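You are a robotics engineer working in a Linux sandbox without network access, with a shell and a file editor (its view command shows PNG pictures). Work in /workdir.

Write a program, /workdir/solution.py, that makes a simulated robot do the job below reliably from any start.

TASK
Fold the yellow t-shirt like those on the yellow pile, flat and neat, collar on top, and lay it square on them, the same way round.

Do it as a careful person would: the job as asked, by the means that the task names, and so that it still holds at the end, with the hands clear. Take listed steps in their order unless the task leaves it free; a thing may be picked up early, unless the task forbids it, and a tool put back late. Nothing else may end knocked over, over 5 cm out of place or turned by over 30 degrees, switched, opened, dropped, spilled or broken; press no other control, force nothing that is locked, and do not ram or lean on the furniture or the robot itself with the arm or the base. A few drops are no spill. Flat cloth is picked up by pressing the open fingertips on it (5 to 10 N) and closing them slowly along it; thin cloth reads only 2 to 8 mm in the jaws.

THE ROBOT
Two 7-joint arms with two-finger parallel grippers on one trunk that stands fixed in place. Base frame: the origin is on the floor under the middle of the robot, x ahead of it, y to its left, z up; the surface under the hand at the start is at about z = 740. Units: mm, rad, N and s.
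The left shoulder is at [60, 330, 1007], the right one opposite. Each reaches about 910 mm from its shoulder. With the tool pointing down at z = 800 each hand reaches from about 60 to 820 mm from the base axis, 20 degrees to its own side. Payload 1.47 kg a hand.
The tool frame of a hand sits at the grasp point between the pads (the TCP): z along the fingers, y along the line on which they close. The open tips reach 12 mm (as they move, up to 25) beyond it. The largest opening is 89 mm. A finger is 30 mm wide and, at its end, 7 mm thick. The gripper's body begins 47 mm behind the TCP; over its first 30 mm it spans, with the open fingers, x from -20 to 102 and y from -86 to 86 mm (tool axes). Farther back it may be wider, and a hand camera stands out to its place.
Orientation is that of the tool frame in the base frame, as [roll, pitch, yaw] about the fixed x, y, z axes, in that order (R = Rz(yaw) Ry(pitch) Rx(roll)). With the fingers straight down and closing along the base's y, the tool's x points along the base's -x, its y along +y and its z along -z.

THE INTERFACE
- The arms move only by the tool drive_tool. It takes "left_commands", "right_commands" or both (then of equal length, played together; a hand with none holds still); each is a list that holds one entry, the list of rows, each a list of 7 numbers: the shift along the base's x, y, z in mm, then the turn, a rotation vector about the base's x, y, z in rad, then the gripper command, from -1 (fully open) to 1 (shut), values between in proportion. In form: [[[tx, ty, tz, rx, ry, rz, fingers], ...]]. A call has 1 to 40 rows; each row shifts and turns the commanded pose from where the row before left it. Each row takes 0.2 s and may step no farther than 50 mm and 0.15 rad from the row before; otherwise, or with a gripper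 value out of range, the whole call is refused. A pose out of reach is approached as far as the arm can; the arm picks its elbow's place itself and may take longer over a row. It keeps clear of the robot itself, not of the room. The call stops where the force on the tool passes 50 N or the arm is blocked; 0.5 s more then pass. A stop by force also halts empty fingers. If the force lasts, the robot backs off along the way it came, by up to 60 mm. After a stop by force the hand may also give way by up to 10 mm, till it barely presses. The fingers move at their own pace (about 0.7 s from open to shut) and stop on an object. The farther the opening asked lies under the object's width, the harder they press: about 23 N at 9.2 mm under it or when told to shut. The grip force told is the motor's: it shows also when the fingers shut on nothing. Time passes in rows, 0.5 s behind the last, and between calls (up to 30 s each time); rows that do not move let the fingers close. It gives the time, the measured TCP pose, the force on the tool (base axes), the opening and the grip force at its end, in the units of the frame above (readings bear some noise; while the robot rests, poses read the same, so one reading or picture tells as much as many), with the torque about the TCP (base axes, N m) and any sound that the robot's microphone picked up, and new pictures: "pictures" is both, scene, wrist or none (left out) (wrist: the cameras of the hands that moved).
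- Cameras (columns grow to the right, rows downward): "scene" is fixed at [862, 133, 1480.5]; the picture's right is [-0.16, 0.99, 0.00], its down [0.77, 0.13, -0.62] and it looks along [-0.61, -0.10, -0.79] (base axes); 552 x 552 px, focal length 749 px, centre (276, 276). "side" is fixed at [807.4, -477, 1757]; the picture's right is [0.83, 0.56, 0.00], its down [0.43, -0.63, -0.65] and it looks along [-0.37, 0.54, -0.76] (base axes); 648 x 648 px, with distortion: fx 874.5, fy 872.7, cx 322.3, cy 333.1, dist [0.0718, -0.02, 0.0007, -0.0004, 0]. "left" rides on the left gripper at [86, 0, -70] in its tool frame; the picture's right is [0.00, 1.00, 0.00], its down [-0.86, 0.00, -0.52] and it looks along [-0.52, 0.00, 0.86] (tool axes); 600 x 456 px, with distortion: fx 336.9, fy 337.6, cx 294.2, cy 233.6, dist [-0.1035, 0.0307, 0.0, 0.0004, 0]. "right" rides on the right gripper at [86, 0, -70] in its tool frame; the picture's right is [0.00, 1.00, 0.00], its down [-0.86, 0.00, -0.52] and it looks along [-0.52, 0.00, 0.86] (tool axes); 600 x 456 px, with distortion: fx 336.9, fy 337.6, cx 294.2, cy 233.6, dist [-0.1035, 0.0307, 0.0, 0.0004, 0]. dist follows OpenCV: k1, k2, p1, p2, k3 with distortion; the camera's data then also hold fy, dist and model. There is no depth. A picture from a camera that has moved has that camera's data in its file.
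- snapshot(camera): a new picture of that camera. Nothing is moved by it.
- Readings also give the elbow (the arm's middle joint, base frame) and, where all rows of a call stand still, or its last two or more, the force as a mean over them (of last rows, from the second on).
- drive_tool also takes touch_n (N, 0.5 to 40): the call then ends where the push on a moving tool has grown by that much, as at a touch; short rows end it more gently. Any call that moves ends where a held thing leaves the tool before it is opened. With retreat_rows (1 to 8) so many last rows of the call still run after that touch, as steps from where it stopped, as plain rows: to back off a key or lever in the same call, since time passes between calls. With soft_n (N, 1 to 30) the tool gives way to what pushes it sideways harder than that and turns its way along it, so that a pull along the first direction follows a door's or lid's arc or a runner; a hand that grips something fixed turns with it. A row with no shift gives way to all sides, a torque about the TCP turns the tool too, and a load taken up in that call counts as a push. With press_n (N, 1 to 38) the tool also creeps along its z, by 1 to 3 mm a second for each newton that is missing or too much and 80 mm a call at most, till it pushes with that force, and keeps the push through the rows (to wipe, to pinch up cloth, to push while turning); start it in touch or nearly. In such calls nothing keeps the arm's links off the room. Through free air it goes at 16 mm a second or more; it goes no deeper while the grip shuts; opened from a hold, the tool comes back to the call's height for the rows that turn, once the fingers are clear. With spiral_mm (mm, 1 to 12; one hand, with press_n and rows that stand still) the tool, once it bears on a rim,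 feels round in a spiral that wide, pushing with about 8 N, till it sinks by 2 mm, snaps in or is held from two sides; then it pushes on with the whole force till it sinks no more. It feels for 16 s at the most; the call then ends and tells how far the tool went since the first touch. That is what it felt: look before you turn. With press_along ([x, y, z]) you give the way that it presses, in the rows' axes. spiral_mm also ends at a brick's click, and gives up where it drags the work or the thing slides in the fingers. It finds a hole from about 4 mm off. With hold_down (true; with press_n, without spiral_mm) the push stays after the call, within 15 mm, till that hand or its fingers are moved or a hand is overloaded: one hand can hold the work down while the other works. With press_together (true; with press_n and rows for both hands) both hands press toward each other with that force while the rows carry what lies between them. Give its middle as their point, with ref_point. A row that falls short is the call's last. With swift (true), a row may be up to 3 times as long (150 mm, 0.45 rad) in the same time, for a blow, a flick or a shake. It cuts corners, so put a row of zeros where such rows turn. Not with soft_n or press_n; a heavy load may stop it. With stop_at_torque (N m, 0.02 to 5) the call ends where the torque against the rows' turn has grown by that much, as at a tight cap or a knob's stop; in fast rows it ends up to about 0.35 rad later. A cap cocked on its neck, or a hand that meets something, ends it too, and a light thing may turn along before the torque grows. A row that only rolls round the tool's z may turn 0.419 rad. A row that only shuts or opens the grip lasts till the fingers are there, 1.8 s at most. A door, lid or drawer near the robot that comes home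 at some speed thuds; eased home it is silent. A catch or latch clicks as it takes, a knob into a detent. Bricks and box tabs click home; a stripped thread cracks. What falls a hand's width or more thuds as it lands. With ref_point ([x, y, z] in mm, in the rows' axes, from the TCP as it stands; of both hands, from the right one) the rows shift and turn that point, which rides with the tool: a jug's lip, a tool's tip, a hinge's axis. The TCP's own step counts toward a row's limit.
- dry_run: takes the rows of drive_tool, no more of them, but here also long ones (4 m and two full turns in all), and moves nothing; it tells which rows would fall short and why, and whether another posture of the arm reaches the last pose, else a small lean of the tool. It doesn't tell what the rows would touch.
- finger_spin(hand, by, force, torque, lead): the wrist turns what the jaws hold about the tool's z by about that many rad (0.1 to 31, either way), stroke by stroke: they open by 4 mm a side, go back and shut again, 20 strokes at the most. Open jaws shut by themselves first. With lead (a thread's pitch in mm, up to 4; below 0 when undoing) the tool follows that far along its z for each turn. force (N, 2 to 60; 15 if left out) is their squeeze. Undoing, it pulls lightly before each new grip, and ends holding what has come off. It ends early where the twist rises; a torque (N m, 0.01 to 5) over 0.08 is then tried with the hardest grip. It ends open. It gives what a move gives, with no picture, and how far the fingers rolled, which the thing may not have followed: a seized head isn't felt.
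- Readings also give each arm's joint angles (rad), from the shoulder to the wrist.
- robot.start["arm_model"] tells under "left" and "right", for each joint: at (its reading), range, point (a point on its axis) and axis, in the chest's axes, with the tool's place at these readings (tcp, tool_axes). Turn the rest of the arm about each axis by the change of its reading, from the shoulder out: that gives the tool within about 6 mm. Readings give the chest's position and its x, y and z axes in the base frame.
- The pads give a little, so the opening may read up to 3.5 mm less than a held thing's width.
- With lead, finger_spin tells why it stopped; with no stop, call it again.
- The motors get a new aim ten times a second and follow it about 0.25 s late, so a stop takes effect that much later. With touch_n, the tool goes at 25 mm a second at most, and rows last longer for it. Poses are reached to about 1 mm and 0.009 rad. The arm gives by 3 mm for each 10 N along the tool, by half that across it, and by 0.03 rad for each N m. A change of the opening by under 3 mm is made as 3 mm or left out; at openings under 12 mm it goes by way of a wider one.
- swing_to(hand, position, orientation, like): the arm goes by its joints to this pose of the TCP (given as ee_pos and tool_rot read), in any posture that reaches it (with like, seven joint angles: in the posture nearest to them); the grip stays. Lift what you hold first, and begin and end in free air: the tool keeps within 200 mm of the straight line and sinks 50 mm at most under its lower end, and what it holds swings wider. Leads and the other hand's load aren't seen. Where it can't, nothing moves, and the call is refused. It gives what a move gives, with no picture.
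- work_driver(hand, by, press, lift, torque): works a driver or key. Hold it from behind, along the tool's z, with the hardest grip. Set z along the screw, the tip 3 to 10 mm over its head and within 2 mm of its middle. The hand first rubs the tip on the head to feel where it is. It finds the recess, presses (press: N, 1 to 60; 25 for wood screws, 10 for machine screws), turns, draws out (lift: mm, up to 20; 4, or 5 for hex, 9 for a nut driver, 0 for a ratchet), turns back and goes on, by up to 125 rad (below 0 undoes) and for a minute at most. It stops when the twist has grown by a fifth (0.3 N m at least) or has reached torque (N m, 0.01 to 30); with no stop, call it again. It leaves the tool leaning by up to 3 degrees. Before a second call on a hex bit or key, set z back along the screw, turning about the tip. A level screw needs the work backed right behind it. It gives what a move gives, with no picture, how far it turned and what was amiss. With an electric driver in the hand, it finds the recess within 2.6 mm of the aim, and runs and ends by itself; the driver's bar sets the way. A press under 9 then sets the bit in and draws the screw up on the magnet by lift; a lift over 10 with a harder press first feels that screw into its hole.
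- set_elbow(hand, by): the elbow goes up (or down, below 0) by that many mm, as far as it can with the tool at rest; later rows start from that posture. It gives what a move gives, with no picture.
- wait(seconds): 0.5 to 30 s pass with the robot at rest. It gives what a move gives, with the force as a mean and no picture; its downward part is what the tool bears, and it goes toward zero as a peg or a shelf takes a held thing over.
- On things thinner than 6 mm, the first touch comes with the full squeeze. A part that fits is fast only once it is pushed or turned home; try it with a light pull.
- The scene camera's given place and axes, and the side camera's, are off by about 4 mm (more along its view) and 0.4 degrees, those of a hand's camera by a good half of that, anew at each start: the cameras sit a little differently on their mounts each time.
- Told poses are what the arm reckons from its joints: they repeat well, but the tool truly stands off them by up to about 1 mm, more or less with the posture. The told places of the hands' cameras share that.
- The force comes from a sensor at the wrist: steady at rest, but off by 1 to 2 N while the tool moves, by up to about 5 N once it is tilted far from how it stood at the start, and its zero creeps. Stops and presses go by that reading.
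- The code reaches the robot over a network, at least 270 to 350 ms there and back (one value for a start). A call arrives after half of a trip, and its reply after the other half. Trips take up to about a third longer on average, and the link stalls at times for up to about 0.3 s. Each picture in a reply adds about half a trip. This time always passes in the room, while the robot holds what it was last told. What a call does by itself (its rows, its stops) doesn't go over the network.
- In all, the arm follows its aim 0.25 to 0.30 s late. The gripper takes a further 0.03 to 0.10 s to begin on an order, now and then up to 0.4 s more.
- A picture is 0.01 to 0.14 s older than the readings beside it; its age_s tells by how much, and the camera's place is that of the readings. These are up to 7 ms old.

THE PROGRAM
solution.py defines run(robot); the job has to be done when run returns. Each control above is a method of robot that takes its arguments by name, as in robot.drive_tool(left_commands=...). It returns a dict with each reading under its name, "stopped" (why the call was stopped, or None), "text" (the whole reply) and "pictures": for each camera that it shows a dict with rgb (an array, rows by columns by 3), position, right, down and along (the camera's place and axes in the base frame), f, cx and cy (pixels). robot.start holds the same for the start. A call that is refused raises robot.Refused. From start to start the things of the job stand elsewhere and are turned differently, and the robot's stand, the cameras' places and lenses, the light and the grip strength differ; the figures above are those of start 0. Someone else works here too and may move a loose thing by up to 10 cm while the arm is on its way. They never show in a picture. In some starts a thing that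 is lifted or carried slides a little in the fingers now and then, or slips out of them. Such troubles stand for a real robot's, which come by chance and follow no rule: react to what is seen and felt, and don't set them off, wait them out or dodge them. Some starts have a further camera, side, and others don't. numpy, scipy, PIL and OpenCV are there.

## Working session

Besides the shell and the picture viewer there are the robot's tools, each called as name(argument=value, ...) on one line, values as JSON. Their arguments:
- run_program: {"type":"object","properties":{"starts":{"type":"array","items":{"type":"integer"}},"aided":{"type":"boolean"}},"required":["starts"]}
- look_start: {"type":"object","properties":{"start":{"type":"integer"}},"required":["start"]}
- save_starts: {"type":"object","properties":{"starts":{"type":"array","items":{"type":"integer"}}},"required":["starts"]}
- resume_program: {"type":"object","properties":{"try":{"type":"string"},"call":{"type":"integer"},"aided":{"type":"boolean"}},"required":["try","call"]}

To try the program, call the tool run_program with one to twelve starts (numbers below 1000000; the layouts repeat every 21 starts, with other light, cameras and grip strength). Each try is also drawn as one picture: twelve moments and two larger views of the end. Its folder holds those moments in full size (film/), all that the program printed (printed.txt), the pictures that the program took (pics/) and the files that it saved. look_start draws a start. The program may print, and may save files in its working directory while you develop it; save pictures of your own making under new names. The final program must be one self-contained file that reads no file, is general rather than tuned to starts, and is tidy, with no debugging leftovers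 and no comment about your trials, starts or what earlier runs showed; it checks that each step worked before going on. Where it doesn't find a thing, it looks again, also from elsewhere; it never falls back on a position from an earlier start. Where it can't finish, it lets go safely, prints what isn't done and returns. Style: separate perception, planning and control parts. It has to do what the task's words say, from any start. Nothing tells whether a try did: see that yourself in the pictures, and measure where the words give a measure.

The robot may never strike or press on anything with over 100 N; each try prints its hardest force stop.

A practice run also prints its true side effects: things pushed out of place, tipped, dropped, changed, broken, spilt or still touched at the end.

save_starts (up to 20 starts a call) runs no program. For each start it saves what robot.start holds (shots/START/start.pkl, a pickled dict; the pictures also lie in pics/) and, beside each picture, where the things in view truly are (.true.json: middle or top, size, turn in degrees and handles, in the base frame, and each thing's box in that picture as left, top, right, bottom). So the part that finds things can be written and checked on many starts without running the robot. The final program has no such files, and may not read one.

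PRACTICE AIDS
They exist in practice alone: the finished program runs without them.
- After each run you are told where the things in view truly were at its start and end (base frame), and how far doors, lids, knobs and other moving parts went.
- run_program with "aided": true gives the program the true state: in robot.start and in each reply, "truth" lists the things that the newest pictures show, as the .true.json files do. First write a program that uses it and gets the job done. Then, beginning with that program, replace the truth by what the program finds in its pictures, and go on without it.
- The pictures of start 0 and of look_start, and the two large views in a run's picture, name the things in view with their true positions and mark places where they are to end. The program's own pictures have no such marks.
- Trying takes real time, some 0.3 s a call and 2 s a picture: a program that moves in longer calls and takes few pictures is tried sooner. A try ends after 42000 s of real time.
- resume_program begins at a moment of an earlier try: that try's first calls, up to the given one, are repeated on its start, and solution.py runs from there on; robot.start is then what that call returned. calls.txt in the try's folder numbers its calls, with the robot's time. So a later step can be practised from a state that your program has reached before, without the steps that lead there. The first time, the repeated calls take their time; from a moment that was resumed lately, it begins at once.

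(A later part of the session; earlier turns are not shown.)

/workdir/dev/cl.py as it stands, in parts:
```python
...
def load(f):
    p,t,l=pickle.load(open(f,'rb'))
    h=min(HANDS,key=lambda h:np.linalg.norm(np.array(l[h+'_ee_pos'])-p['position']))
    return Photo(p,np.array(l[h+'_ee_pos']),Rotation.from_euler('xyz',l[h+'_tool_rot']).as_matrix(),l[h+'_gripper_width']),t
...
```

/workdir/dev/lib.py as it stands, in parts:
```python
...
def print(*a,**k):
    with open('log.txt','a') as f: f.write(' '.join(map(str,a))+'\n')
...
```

View /workdir/view/a.png

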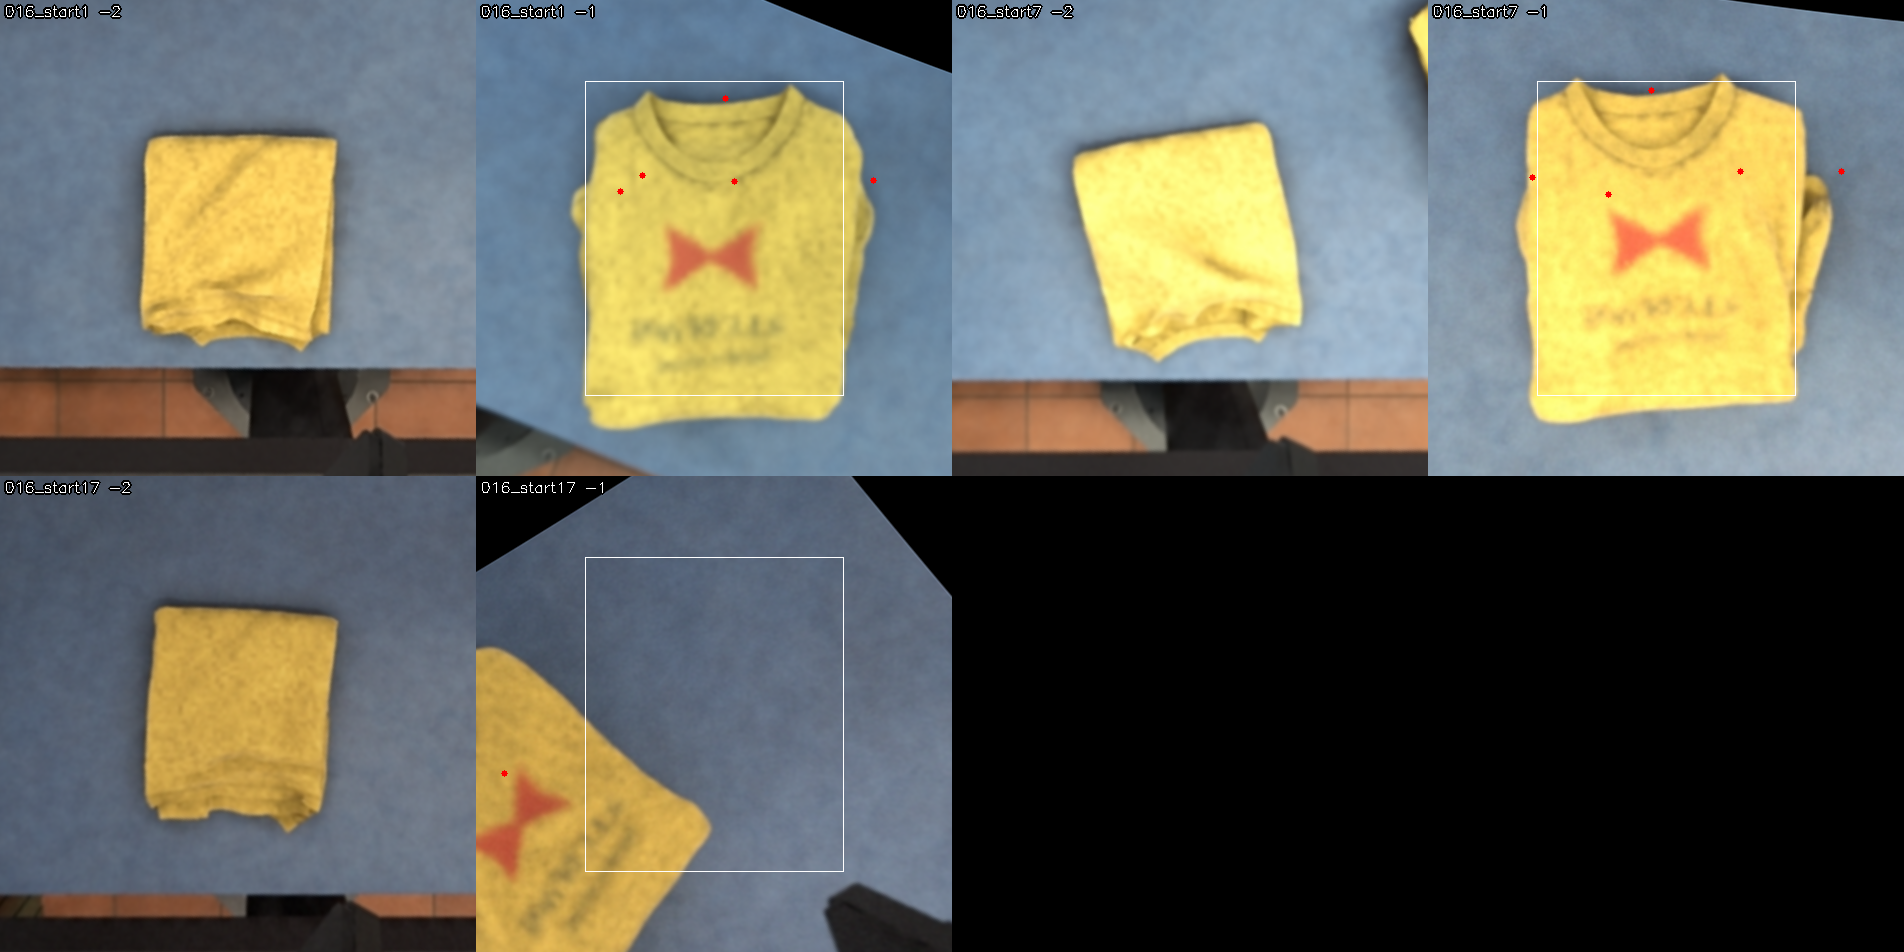

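View /workdir/runs/016_start1/film.png

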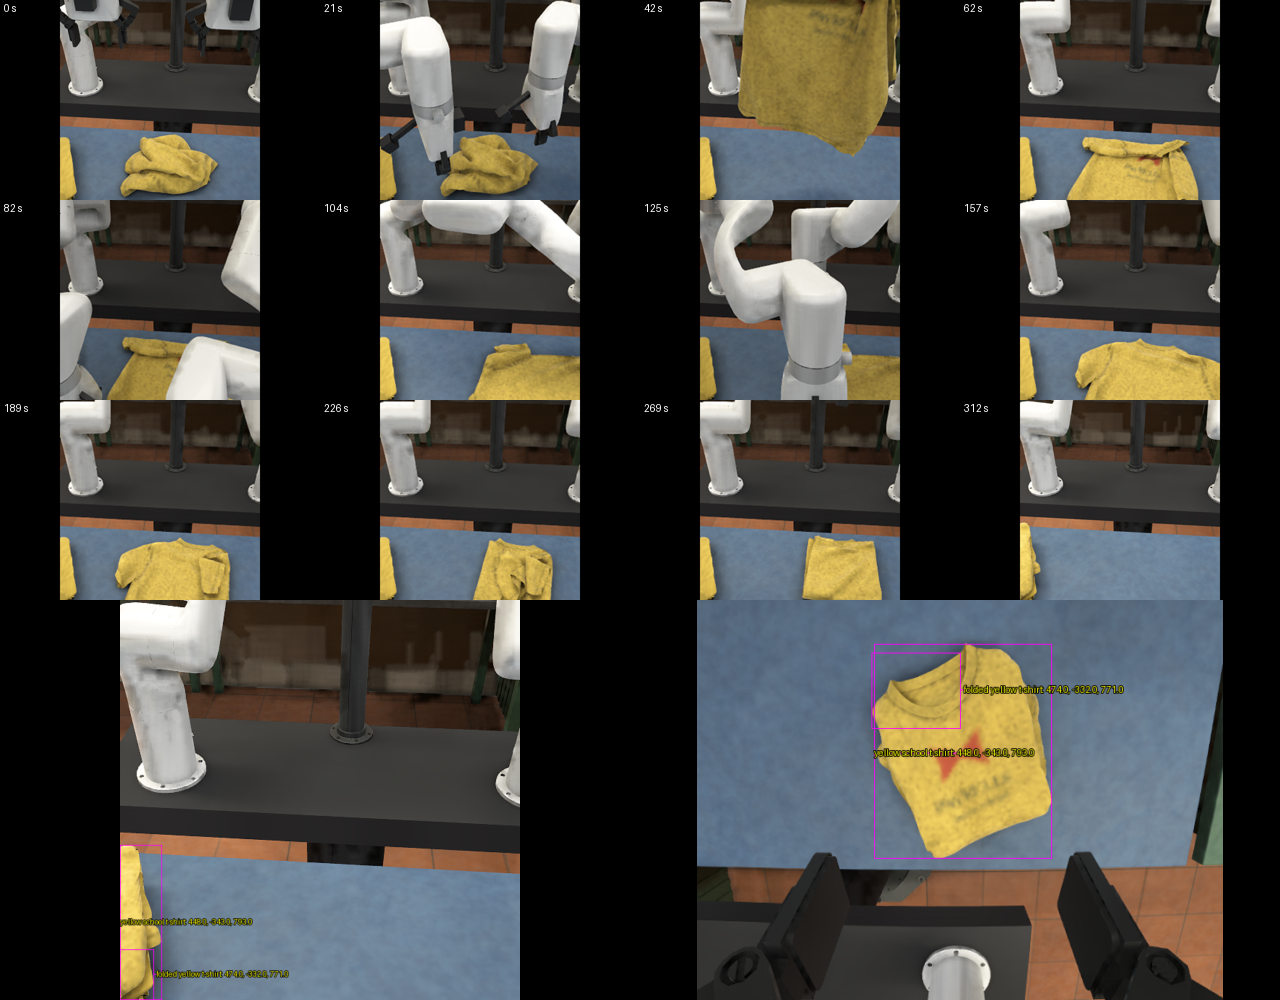

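```bash
cd /workdir && python - <<'E'
import pickle,glob
for s in (1,7,17):
    fs=sorted(glob.glob(f'runs/016_start{s}/p*.pkl'),key=lambda f:int(f.split('/p')[-1].split('_')[0]))
    for f in fs[-9:]:
        p,t,l=pickle.load(open(f,'rb')); t=t['things'] if isinstance(t,dict) else t
        for x in t:
            if 'school' in x['name']: print(s,f[-14:],{k:v for k,v in x.items() if k not in('name','box','own_corners')})
E
grep -n -A22 "> deliver" runs/016_start1/log.txt | cut -c1-260; grep -n "#" runs/016_start1/log.txt | tail -3 | cut -c1-100; tail -45 runs/016_start1/calls.txt | cut -c1-100 | head -30
```

```text
1 1/p25_left.pkl {'centre': [518.0, 58.0, 747.0], 'corners': [[757.0, 105.0, 742.0], [360.0, 165.0, 752.0], [319.0, -6.0, 749.0], [735.0, -53.0, 753.0]], 'top_z': 768.0, 'lies_open': 0.52, 'neck': [320.0, 71.0, 742.0]}
1 /p26_right.pkl {'centre': [518.0, 58.0, 747.0], 'corners': [[757.0, 105.0, 742.0], [360.0, 165.0, 752.0], [319.0, -6.0, 749.0], [735.0, -53.0, 753.0]], 'top_z': 768.0, 'lies_open': 0.52, 'neck': [320.0, 71.0, 742.0]}
1 /p27_right.pkl {'centre': [414.0, 85.0, 753.0], 'corners': [[506.0, 172.0, 752.0], [321.0, 175.0, 764.0], [311.0, -9.0, 748.0], [507.0, -15.0, 763.0]], 'top_z': 777.0, 'lies_open': 0.27, 'neck': [304.0, 68.0, 742.0]}
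1 1/p28_left.pkl {'centre': [414.0, 85.0, 753.0], 'corners': [[506.0, 172.0, 752.0], [321.0, 175.0, 764.0], [311.0, -9.0, 748.0], [507.0, -15.0, 763.0]], 'top_z': 777.0, 'lies_open': 0.27, 'neck': [304.0, 68.0, 742.0]}
1 1/p29_left.pkl {'centre': [414.0, 85.0, 753.0], 'corners': [[506.0, 172.0, 752.0], [321.0, 175.0, 764.0], [311.0, -9.0, 748.0], [507.0, -15.0, 763.0]], 'top_z': 777.0, 'lies_open': 0.27, 'neck': [304.0, 68.0, 742.0]}
1 /p30_right.pkl {'centre': [414.0, 85.0, 753.0], 'corners': [[506.0, 172.0, 752.0], [321.0, 175.0, 764.0], [311.0, -9.0, 748.0], [507.0, -15.0, 763.0]], 'top_z': 777.0, 'lies_open': 0.27, 'neck': [304.0, 68.0, 742.0]}
1 1/p31_left.pkl {'centre': [588.0, -285.0, 926.0], 'corners': [[652.0, -365.0, 815.0], [556.0, -193.0, 1012.0], [514.0, -231.0, 866.0], [576.0, -383.0, 839.0]], 'top_z': 1037.0, 'lies_open': 0.11, 'neck': [613.0, -288.0, 800.0]}
1 /p32_right.pkl {'centre': [588.0, -285.0, 926.0], 'corners': [[652.0, -366.0, 815.0], [556.0, -193.0, 1011.0], [514.0, -232.0, 866.0], [576.0, -383.0, 839.0]], 'top_z': 1037.0, 'lies_open': 0.11, 'neck': [613.0, -288.0, 800.0]}
1 /p33_right.pkl {'centre': [448.0, -343.0, 793.0], 'corners': [[591.0, -387.0, 791.0], [530.0, -228.0, 788.0], [321.0, -297.0, 799.0], [393.0, -456.0, 802.0]], 'top_z': 815.0, 'lies_open': 0.32, 'neck': [568.0, -300.0, 783.0]}
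7 7/p49_left.pkl {'centre': [516.0, 107.0, 748.0], 'corners': [[751.0, 101.0, 752.0], [709.0, 248.0, 742.0], [311.0, 133.0, 743.0], [362.0, -34.0, 753.0]], 'top_z': 775.0, 'lies_open': 0.52, 'neck': [327.0, 55.0, 742.0]}
7 /p50_right.pkl {'centre': [516.0, 107.0, 748.0], 'corners': [[751.0, 101.0, 752.0], [709.0, 248.0, 742.0], [311.0, 133.0, 743.0], [362.0, -34.0, 753.0]], 'top_z': 775.0, 'lies_open': 0.52, 'neck': [327.0, 55.0, 742.0]}
7 /p51_right.pkl {'centre': [422.0, 71.0, 754.0], 'corners': [[528.0, -5.0, 746.0], [495.0, 185.0, 759.0], [306.0, 144.0, 743.0], [334.0, -36.0, 762.0]], 'top_z': 788.0, 'lies_open': 0.28, 'neck': [314.0, 55.0, 742.0]}
7 7/p52_left.pkl {'centre': [422.0, 71.0, 754.0], 'corners': [[528.0, -5.0, 746.0], [495.0, 185.0, 759.0], [306.0, 144.0, 743.0], [334.0, -36.0, 762.0]], 'top_z': 788.0, 'lies_open': 0.28, 'neck': [314.0, 55.0, 742.0]}
7 7/p53_left.pkl {'centre': [422.0, 71.0, 754.0], 'corners': [[528.0, -5.0, 746.0], [495.0, 185.0, 759.0], [306.0, 144.0, 743.0], [334.0, -36.0, 762.0]], 'top_z': 788.0, 'lies_open': 0.28, 'neck': [314.0, 55.0, 742.0]}
7 /p54_right.pkl {'centre': [422.0, 71.0, 754.0], 'corners': [[528.0, -5.0, 746.0], [495.0, 185.0, 759.0], [306.0, 144.0, 743.0], [334.0, -36.0, 762.0]], 'top_z': 788.0, 'lies_open': 0.28, 'neck': [314.0, 55.0, 742.0]}
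7 7/p55_left.pkl {'centre': [696.0, -212.0, 929.0], 'corners': [[739.0, -294.0, 913.0], [697.0, -117.0, 847.0], [625.0, -133.0, 872.0], [680.0, -316.0, 841.0]], 'top_z': 1045.0, 'lies_open': 0.1, 'neck': [707.0, -196.0, 808.0]}
7 /p56_right.pkl {'centre': [697.0, -211.0, 929.0], 'corners': [[742.0, -292.0, 901.0], [699.0, -115.0, 847.0], [627.0, -139.0, 871.0], [681.0, -314.0, 840.0]], 'top_z': 1045.0, 'lies_open': 0.1, 'neck': [713.0, -194.0, 809.0]}
7 /p57_right.pkl {'centre': [552.0, -256.0, 794.0], 'corners': [[690.0, -317.0, 787.0], [631.0, -129.0, 786.0], [426.0, -200.0, 794.0], [490.0, -370.0, 802.0]], 'top_z': 818.0, 'lies_open': 0.34, 'neck': [668.0, -208.0, 783.0]}
17 /p39_right.pkl {'centre': [414.0, 87.0, 752.0], 'corners': [[515.0, 162.0, 763.0], [314.0, 171.0, 749.0], [301.0, 17.0, 746.0], [499.0, -14.0, 749.0]], 'top_z': 775.0, 'lies_open': 0.25, 'neck': [312.0, 82.0, 742.0]}
17 7/p40_left.pkl {'centre': [414.0, 87.0, 752.0], 'corners': [[515.0, 162.0, 763.0], [314.0, 171.0, 749.0], [301.0, 17.0, 746.0], [499.0, -14.0, 749.0]], 'top_z': 775.0, 'lies_open': 0.25, 'neck': [312.0, 82.0, 742.0]}
17 7/p41_left.pkl {'centre': [414.0, 87.0, 752.0], 'corners': [[515.0, 162.0, 763.0], [314.0, 171.0, 749.0], [301.0, 17.0, 746.0], [499.0, -14.0, 749.0]], 'top_z': 775.0, 'lies_open': 0.25, 'neck': [312.0, 82.0, 742.0]}
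17 /p42_right.pkl {'centre': [414.0, 87.0, 752.0], 'corners': [[515.0, 162.0, 763.0], [314.0, 171.0, 749.0], [301.0, 17.0, 746.0], [499.0, -14.0, 749.0]], 'top_z': 775.0, 'lies_open': 0.25, 'neck': [312.0, 82.0, 742.0]}
17 7/p43_left.pkl {'centre': [701.0, -260.0, 936.0], 'corners': [[759.0, -345.0, 840.0], [680.0, -180.0, 983.0], [628.0, -193.0, 865.0], [707.0, -363.0, 856.0]], 'top_z': 1040.0, 'lies_open': 0.1, 'neck': [723.0, -267.0, 822.0]}
17 /p44_right.pkl {'centre': [701.0, -260.0, 936.0], 'corners': [[757.0, -346.0, 840.0], [680.0, -180.0, 983.0], [627.0, -194.0, 865.0], [707.0, -364.0, 856.0]], 'top_z': 1040.0, 'lies_open': 0.1, 'neck': [720.0, -268.0, 822.0]}
17 /p45_right.pkl {'centre': [564.0, -327.0, 795.0], 'corners': [[704.0, -365.0, 780.0], [611.0, -204.0, 795.0], [437.0, -297.0, 795.0], [516.0, -448.0, 798.0]], 'top_z': 819.0, 'lies_open': 0.29, 'neck': [672.0, -284.0, 783.0]}
17 /p46_right.pkl {'centre': [564.0, -327.0, 795.0], 'corners': [[704.0, -365.0, 780.0], [611.0, -204.0, 795.0], [437.0, -297.0, 795.0], [516.0, -448.0, 798.0]], 'top_z': 819.0, 'lies_open': 0.29, 'neck': [672.0, -284.0, 783.0]}
17 /p47_right.pkl {'centre': [553.0, -490.0, 795.0], 'corners': [[681.0, -461.0, 794.0], [508.0, -366.0, 795.0], [425.0, -517.0, 798.0], [610.0, -624.0, 788.0]], 'top_z': 819.0, 'lies_open': 0.29, 'neck': [648.0, -556.0, 783.0]}
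174:> deliver Form
175-  delivery 0.97
176-  > take {l:P[(497,153) h0 yaw-91 lean0.35@-91] r:P[(495,5) h0 yaw-91 lean0.20@89]} 50.00 20.00
177-    #113 drive12 t=273.6/2052 l:[468.8 172.2 937.1]F[-0.7 -0.2  0.1]w50.0 J[ 0.1  0.5  0.9 -1.6] ey322 r:[471.1 -19.  936.4]F[-0.4  0.3 -0.3]w50.0 J[0.6 0.1 0.9 2.1] ey-300  
178-    #114 drive2 t=275.1/2053 l:[497.8 161.1 877.3]F[-0.3 -0.4 -0.4]w50.0 J[ 0.1  0.5  0.8 -1.7] ey314 r:[494.7  -0.5 875.9]F[-0.6  0.3 -0.4]w50.0 J[ 0.6 -0.   0.7  2.2] ey-293  
179-    #115 snap p29_left open=0.27
180-    #116 snap p30_right open=0.27
181-    #117 drive1 t=278.1/2056 l:[497.1 161.4 832.2]F[-0.8 -0.2 -0.5]w50.0 J[ 0.1  0.5  0.7 -1.7] ey310 r:[495.6   0.8 831.9]F[-0.5  0.5  0. ]w50.0 J[ 0.5 -0.1  0.6  2.2] ey-286  
182-    #118 drive5 t=280.8/2066 l:[497.7 160.8 787.3]F[-0.5  0.  -0.2]w50.0 J[ 0.2  0.6  0.6 -1.8] ey306 r:[495.3   0.5 786.9]F[-0.4  0.4  0.3]w50.0 J[ 0.5 -0.1  0.5  2.2] ey-279  
183-    #119 drive12 t=286.4/2184 l:[498.8 161.3 773. ]F[-0.2  0.3  4.8]w7.6 J[ 0.2  0.6  0.5 -1.9] ey306 r:[496.6   1.1 773. ]F[-0.6  0.7  6.6]w7.6 J[ 0.5 -0.1  0.5  2.2] ey-276  
184-  #120 drive27 t=293.6/2335 l:[ 559.6 -196.5 1032.3]F[ 0.1 -1.5 -0.9]w6.8 J[ 0.3  0.4  0.6 -0.7] ey230 r:[ 615.7 -351.1 1028.8]F[-1.   1.5  0.2]w6.8 J[0.3 0.  1.2 1.1] ey-349  
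185-  > pile_moved
186-    #121 snap p31_left open=0.11
187-    #122 snap p32_right open=0.11
188-    piles [(5,4)]
189-  < pile_moved False
190-  #123 drive21 t=300.9/2505 l:[ 368.9 -279.8  828. ]F[ 0.1  0.  -0.1]w6.8 J[ 0.6  0.6  0.3 -0.8] ey184 r:[ 417.8 -432.6  826. ]F[-0.3  1.   1.5]w6.8 J[0.1 0.2 0.5 0.7] ey-331  
191-  #124 drive3 t=302.4/2538 l:[ 352.5 -284.3  828.4]F[-0.3 -0.1 -0.2]w33.8 J[ 0.6  0.6  0.3 -0.8] ey181 r:[ 401.8 -439.8  824.6]F[-0.5  0.5  0.1]w33.8 J[0.2 0.3 0.5 0.6] ey-324  
192-  #125 drive6 t=305.2/2571 l:[ 324.8 -297.2  938. ]F[-0.7 -0.3 -0.2]w33.8 J[ 0.5  0.5  0.5 -0.5] ey200 r:[ 373.9 -450.8  934.2]F[-0.7  0.5  0.3]w33.5 J[0.1 0.2 0.9 0.6] ey-275  
193-< deliver True
194-> lies_on_pile
195-  #126 drive15 t=309.9/2575 l:[ 356.8  330.3 1145.1]F[-0.6  0.  -0.2]w88.9 J[-0.  -0.   1.6  0. ] ey335 r:[ 427.8 -329.4 1087.7]F[-0.4  0.3  0.2]w88.9 J[ 0.1  0.1  1.1 -0.1] ey-297  
196-  #127 drive1 t=311.0/2576 r:[ 427.8 -329.4 1087.8]F[-0.4  0.3  0.1]w88.9 J[ 0.1  0.1  1.1 -0.1] ey-297  
195:  #126 drive15 t=309.9/2575 l:[ 356.8  330.3 1145.1]F[-0.6  0.  -0.2]w88.9 J[-0.  -0.   1.6  0. 
196:  #127 drive1 t=311.0/2576 r:[ 427.8 -329.4 1087.8]F[-0.4  0.3  0.1]w88.9 J[ 0.1  0.1  1.1 -0.1]
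197:  #128 snap p33_right open=0.32
84 205.4 s snapshot
85 207.7 s drive_tool
86 210.3 s drive_tool
87 213.6 s drive_tool
88 217.9 s drive_tool
89 219.4 s drive_tool
90 221.7 s drive_tool
91 224.7 s drive_tool
92 225.8 s drive_tool
93 226.2 s snapshot
94 229.8 s drive_tool
95 231.6 s drive_tool
96 232.0 s snapshot
97 236.5 s drive_tool
98 237.9 s drive_tool
99 238.3 s snapshot
100 238.8 s snapshot
101 241.2 s drive_tool
102 243.8 s drive_tool
103 247.3 s drive_tool
104 255.0 s drive_tool
105 256.5 s drive_tool
106 258.7 s drive_tool
107 261.9 s drive_tool
108 263.0 s drive_tool
109 263.4 s snapshot
110 266.7 s drive_tool
111 268.6 s drive_tool
112 268.9 s snapshot
113 273.6 s drive_tool
```

```bash
cd /workdir && python - <<'E'
import pickle,glob,numpy as np
from PIL import Image
ims=[]
for s,ns in ((1,(30,31,32,33)),(7,(54,55,56,57)),(17,(42,43,44,45))):
    for n in ns:
        f=glob.glob(f'runs/016_start{s}/p{n}_*.pkl')[0]
        p,t,l=pickle.load(open(f,'rb')); t=t['things'] if isinstance(t,dict) else t
        x=[x for x in t if 'school' in x['name']][0]
        if n in ns[1:3]:
            a,b=np.array(l['left_ee_pos']),np.array(l['right_ee_pos']);m=(a+b)/2;u=(a-b);u[2]=0;u/=np.linalg.norm(u);v=np.array([u[1],-u[0],0])
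            print(s,n,[np.round([(np.array(q)-m)@u,(np.array(q)-m)@v,q[2]-m[2]]).tolist() for q in x['own_corners']+[x['neck']]])
        ims.append(Image.fromarray(p['rgb']).resize((450,342)))
W=Image.new('RGB',(1800,1026))
for i,m in enumerate(ims): W.paste(m,(450*(i%4),342*(i//4)))
W.save('view/a.png')
E
```

```text
1 31 [[36.0, -14.0, -186.0], [-97.0, -20.0, -204.0], [-22.0, -20.0, -168.0], [50.0, -5.0, -163.0], [-22.0, 19.0, -231.0]]
1 32 [[35.0, -15.0, -186.0], [-97.0, -20.0, -204.0], [-22.0, -20.0, -168.0], [50.0, -5.0, -163.0], [-22.0, 19.0, -231.0]]
7 55 [[80.0, -4.0, -185.0], [-96.0, -6.0, -213.0], [-63.0, 7.0, -157.0], [34.0, 7.0, -157.0], [3.0, 19.0, -230.0]]
7 56 [[80.0, -1.0, -186.0], [-96.0, -4.0, -213.0], [-63.0, 9.0, -157.0], [34.0, 9.0, -157.0], [4.0, 25.0, -229.0]]
17 43 [[32.0, -10.0, -195.0], [-88.0, -8.0, -199.0], [-69.0, -4.0, -138.0], [43.0, 3.0, -126.0], [-38.0, 17.0, -214.0]]
17 44 [[33.0, -11.0, -195.0], [-88.0, -8.0, -199.0], [-69.0, -5.0, -138.0], [42.0, 2.0, -126.0], [-38.0, 14.0, -214.0]]
```

View /workdir/view/a.png

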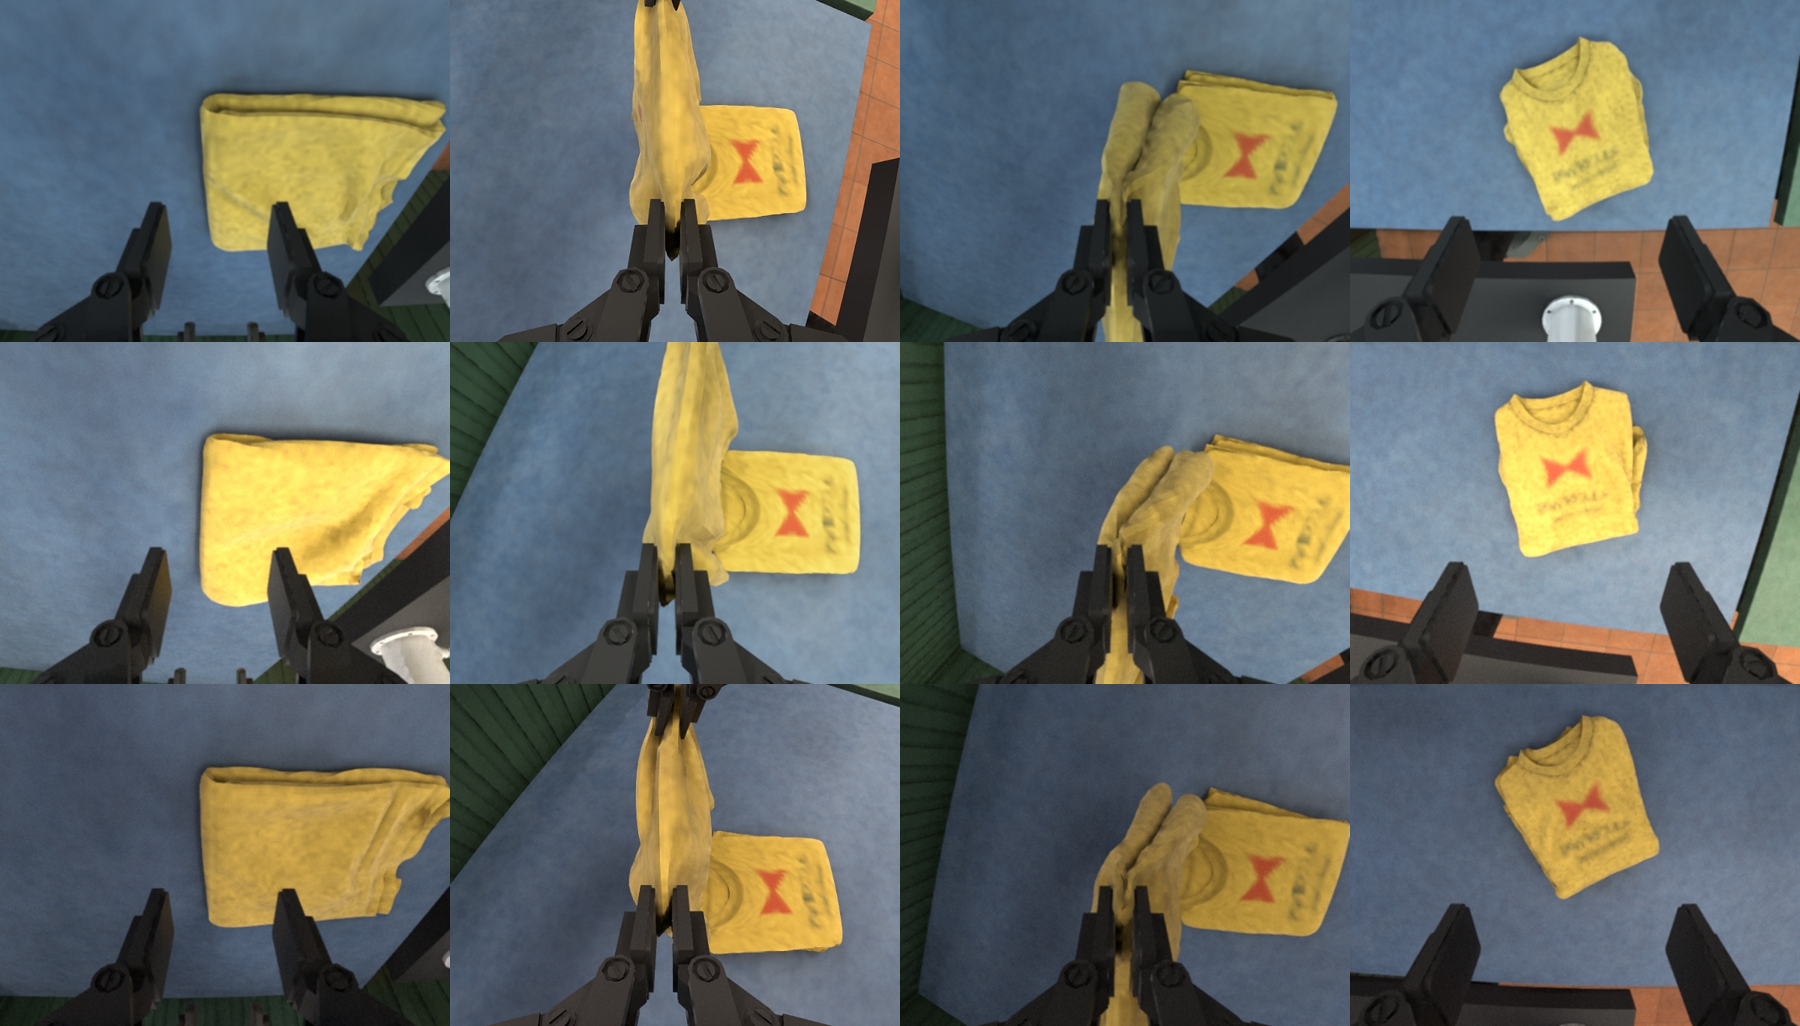

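```bash
cd /workdir && for s in 10 14 19; do echo "== $s"; awk '/> return_pile/{f=1} f' runs/016_start$s/log.txt | grep -E "home|wish|push|STOP|!!|drive.*F\[.*(short)" | cut -c1-250 | head -14; done; echo; grep -A9 "^ *push " runs/016_start10/log.txt | tail -11 | cut -c1-230
```

```text
== 10
  home F[(529,-246) -81] F[(517,-24) -88]
  wish 27 221.18 116.19
  push right F[(529,-246) -81] F[(523,-183) -88]
  home F[(519,-175) -86] F[(517,-24) -88]
  wish 39 101.66 101.66
  home F[(519,-175) -86] F[(517,-24) -88]
  wish 38 101.36 101.36
  home F[(519,-175) -86] F[(517,-24) -88]
  wish 38 101.54 101.54
  home F[(519,-175) -86] F[(517,-24) -88]
  wish 38 101.57 101.57
== 14
  home F[(539,-302) -80] F[(580,-54) -114]
  wish 27 297.33 133.17
  push right F[(539,-302) -80] F[(551,-216) -88]
  home F[(543,-209) -86] F[(580,-54) -114]
  wish 54 123.94 115.24
  push left F[(543,-209) -86] F[(577,-206) -88]
  home F[(583,-204) -87] F[(580,-54) -114]
  wish 38 110.83 99.48
  push right F[(583,-204) -87] F[(585,-188) -80]
  home F[(580,-182) -78] F[(580,-54) -114]
  wish 53 91.39 91.39
  home F[(580,-182) -78] F[(580,-54) -114]
  wish 53 91.03 91.03
== 19
  home F[(584,-258) -87] F[(668,38) -114]
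  wish 16 431.56 229.20
  push right F[(584,-258) -87] F[(597,-171) -88]
  home F[(590,-163) -87] F[(668,38) -114]
  wish 35 217.13 206.42
  push left F[(590,-163) -87] F[(642,-169) -88]
  home F[(649,-163) -87] F[(668,38) -114]
  wish 31 192.39 185.28
  push left F[(649,-163) -87] F[(668,-159) -88]
  home F[(674,-166) -91] F[(668,38) -114]
  wish 17 192.95 192.95
  home F[(674,-166) -90] F[(668,38) -114]
  wish 16 192.92 192.92

--
  push right F[(529,-246) -81] F[(523,-183) -88]
  #249 drive11 t=674.7/4408 l:[ 356.7  330.2 1146.5]F[ 0.3 -0.4  0.4]w88.7 J[-0.3 -0.2  1.6  0.3] ey429 r:[ 508.7 -379.3  925.9]F[ 0.4 -0.2  0.6]w88.3 J[0.4 0.  1.  1.3] ey-334  
  #250 drive2 t=676.8/4409 r:[ 538.4 -383.2  868. ]F[ 0.4 -0.3  0.4]w88.3 J[ 0.4 -0.1  0.8  1.4] ey-358  
  #251 drive1 t=678.1/4410 r:[ 537.4 -382.3  824.5]F[ 0.2 -0.5  0.5]w88.3 J[ 0.4 -0.1  0.7  1.4] ey-367  
  #252 drive7 t=681.7/4412 r:[ 538.6 -382.   756.3]F[ 0.4 -0.4  0.3]w88.3 J[ 0.3 -0.3  0.6  1.5] ey-386  
  #253 drive12 t=686.6/4419 r:[ 513.4 -284.8  756.3]F[ 0.5 -0.8  0.3]w88.3 J[ 0.3 -0.2  0.5  1.8] ey-350  
  #254 drive7 t=689.7/4421 r:[ 515.6 -309.6  874.8]F[ 0.3 -0.3  0.5]w88.3 J[ 0.4 -0.   0.8  1.6] ey-335  
< return_pile False
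> return_pile
  > find_pile
```

```bash
cd /workdir && for s in 5 6 10 9 19; do echo "== $s"; grep -B4 -E "!! spread" runs/016_start$s/log.txt | grep -v snap | sed -E 's/^ +//' | cut -c1-420; done
```

```text
== 5
#143 drive2 t=365.2/2400 l:[360.5 142.6 816.8]F[0.  0.6 0.1]w33.6 J[0.7 0.5 0.6 1.5] ey295 r:[345.7  47.6 816.5]F[0.6 0.1 0. ]w34.0 J[0.4 0.2 0.5 2.2] ey-263  
#144 drive5 t=368.0/2417 l:[360.  141.3 771.6]F[0.4 0.4 1.1]w33.6 J[0.7 0.5 0.4 1.5] ey306 r:[346.3  47.7 771.2]F[0.5 0.  0. ]w34.0 J[0.4 0.1 0.3 2.2] ey-245  
#145 drive12 t=372.2/2487 l:[362.4 140.1 770.4]F[1.6 0.4 6.2]w1.6 J[0.7 0.5 0.3 1.5] ey306 r:[347.8  48.9 768.2]F[0.4 0.5 6.5]w1.9 J[0.4 0.1 0.3 2.2] ey-243  
#146 drive33 t=379.7/2579 l:[ 750.2  219.8 1179.7]F[ 0.1 -0.1  0.6]w0.4 J[ 0.5 -0.   0.4  1.7] ey340 r:[ 783.7   80.6 1174.6]F[ 0.3  0.3 -0.7]w1.9 J[ 0.1 -0.1  0.3  1.6] ey-224  
!! spread Setback('the cloth slipped out of the fingers')
== 6
> stretch {l:P[(497,113) h490 yaw-90 lean0.30@-60] r:P[(497,-127) h490 yaw90 lean0.30@60]}
#51 drive27 t=133.7/930 l:[ 492.7  138.8 1254.7]F[-0.2  0.3 -0.3]w0.0 J[-0.2  0.2  1.6 -1.2] ey322 r:[ 490.9 -153.4 1253.7]F[ 0.4 -0.2 -1. ]w4.4 J[-0.1  0.2  1.6 -1.3] ey-323 STOP stopped in row 6 (left hand): the force on the tool changed by as much as was asked; the commanded pose now lies on the row's line, as far along as the tool got 
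!! stretch Setback('the cloth slipped out of the fingers')
!! shake_out Setback('the cloth slipped out of the fingers')
!! spread Setback('the cloth slipped out of the fingers')
--
#119 drive2 t=318.9/2733 l:[377.6 155.4 816.9]F[-0.3  0.  -0.3]w34.0 J[ 0.8 -0.3  0.3  1.1] ey283 r:[553.1 195.5 816.8]F[ 0.   0.8 -0.2]w33.6 J[ 0.4 -0.5  1.   0.9] ey-154  
#120 drive5 t=321.6/2745 l:[377.7 156.4 772.7]F[0.2 0.5 0.7]w34.0 J[ 1.7 -0.8  0.1  1.5] ey267 r:[553.7 194.9 770.4]F[ 0.   0.7 -0.4]w33.6 J[ 0.3 -0.5  0.9  0.9] ey-149  
#121 drive12 t=331.1/2879 l:[378.7 155.  771.2]F[-1.5  0.   7.5]w2.4 J[ 1.7 -0.8  0.1  1.5] ey261 r:[554.6 197.3 767.3]F[-0.6  0.2  6.8]w4.4 J[ 0.3 -0.5  0.9  0.9] ey-148  
#122 drive36 t=335.7/2937 l:[ 420.3  236.4 1139.8]F[-0.2 -0.2 -0.8]w2.0 J[-0.2 -0.   1.3 -0.9] ey400 r:[ 511.    -2.3 1132.7]F[ 0.1  0.5 -0.7]w0.0 J[ 0.4 -0.1  1.2  1.8] ey-292 STOP stopped in row 17 (right hand): the held thing left the tool; the commanded pose is now the measured one 
!! spread Setback('a move was stopped: stopped in row 17 (right hand): the held thing left the tool; the commanded pose is now the measured one')
== 10
#135 drive12 t=363.9/2631 l:[587.7 395.4 771.1]F[ 0.2 -0.1  5.6]w4.3 J[-0.  -0.2  0.4  0.6] ey344 r:[397.2 279.8 769.6]F[1.  0.2 5.3]w2.8 J[ 0.7 -1.1  0.8  1.2] ey-150  
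#136 drive40 t=372.8/2749 l:[ 691.   329.3 1185.3]F[-5.1  1.9 -0.2]w3.7 J[ 0.1  1.2  1.3 -0.9] ey376 r:[ 445.   351.9 1182.3]F[ 5.8 -1.9  0.5]w2.5 J[2.3 1.3 0.6 0.5] ey-134  
#137 drive2 t=374.1/2765 l:[ 690.4  330.  1143. ]F[-5.1  1.6  0.2]w3.1 J[ 0.1  1.3  1.3 -1.1] ey382 r:[ 445.9  351.2 1142.7]F[ 5.9 -2.   0.5]w2.5 J[2.4 1.4 0.5 0.4] ey-131  
#138 drive24 t=379.1/2830 l:[610.1 -34.5 829.1]F[0.2 0.3 0.3]w3.1 J[ 0.2  0.8  0.5 -0.4] ey251 r:[345.9  20.  826.1]F[ 0.  -0.5  0.3]w0.9 J[2.  0.7 0.5 0.6] ey-231 STOP stopped in row 21 (right hand): the held thing left the tool; the commanded pose is now the measured one 
!! spread Setback('a move was stopped: stopped in row 21 (right hand): the held thing left the tool; the commanded pose is now the measured one')
== 9
swivel 242.84
#19 set_e0 t=50.9/432 l:[ 485.4  226.7 1171.5]F[-0.7  0.   0.2]w5.8 J[-0.7 -1.5  2.1 -3.1] ey510  left hand out of reach, approached as far as the arm can: row 1
swivel 243.54
#20 drive3 t=52.4/461 l:[ 485.5  224.8 1128.3]F[-0.4  0.   0.3]w5.8 J[-0.8 -1.5  2.3 -3.1] ey488 r:[ 522.9  -26.6 1132.8]F[-0.2  0.3 -0.2]w6.1 J[ 0.6 -0.1  1.4  2.1] ey-296  
!! spread Setback('the left hand fell short of its goal')
--
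#140 drive5 t=369.3/3399 l:[561.4 149.7 771.8]F[-0.2  0.   0.8]w34.6 J[0.1 0.1 0.4 2.6] ey288 r:[761.5  25.1 773.2]F[-0.4  0.2  1.5]w34.6 J[ 0.2 -1.   0.5  1.2] ey-217  
#141 drive12 t=378.6/3529 l:[563.  150.  769.2]F[0.3 0.9 6.2]w2.5 J[0.1 0.1 0.4 2.6] ey288 r:[762.   27.1 772.7]F[-1.4  0.2  5.8]w5.8 J[ 0.2 -1.   0.5  1.2] ey-215  
#142 drive40 t=388.1/3641 l:[ 649.6  469.8 1207.1]F[-2.6 -0.1  1.2]w2.5 J[ 0.   0.9  1.2 -0.7] ey375 r:[ 411.4  358.9 1205.6]F[ 0.7  0.3 -0.6]w3.2 J[-1.3  1.4  1.2  3.1] ey-95  right hand out of reach, approached as far as the arm can: row 39 (row 39: joint 7 at its end (1 is at the shoulder); short by 8.0 mm and 0.105 rad)
#143 drive8 t=389.9/3661 l:[ 649.7  473.6 1207.7]F[-2.8 -0.2  1. ]w2.5 J[ 0.   1.   1.3 -0.7] ey379 r:[ 410.5  360.2 1205.1]F[ 0.8  0.3 -0.5]w3.2 J[-1.5  1.6  1.3  3.1] ey-87  right hand out of reach, approached as far as the arm can: row 1 (row 1: joint 7 at its end (1 is at the shoulder); short by 9.0 mm and 0.122 rad)
!! spread Setback('the left hand fell short of its goal')
== 19
swivel 125.32
#53 set_e0 t=144.1/1486 r:[ 459.6  251.8 1205.5]F[ 0.  -0.2 -1.1]w1.9 J[-1.8  1.5  1.4  3.1] ey-94  right hand out of reach, approached as far as the arm can: row 1
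swivel 125.34
#54 drive9 t=146.0/1512 l:[ 701.3  366.2 1204.5]F[ 0.5  0.5 -0.1]w2.4 J[ 1.4  0.3  0.8 -3.1] ey456 r:[ 458.2  252.5 1205.9]F[ 0.   0.1 -1.1]w1.9 J[-1.9  1.6  1.5  3.1] ey-85  right hand out of reach, approached as far as the arm can: row 1 (row 1: joint 7 at its end (1 is at the shoulder); short by 11.0 mm and 0.122 rad)
!! spread Setback('the left hand fell short of its goal')
```

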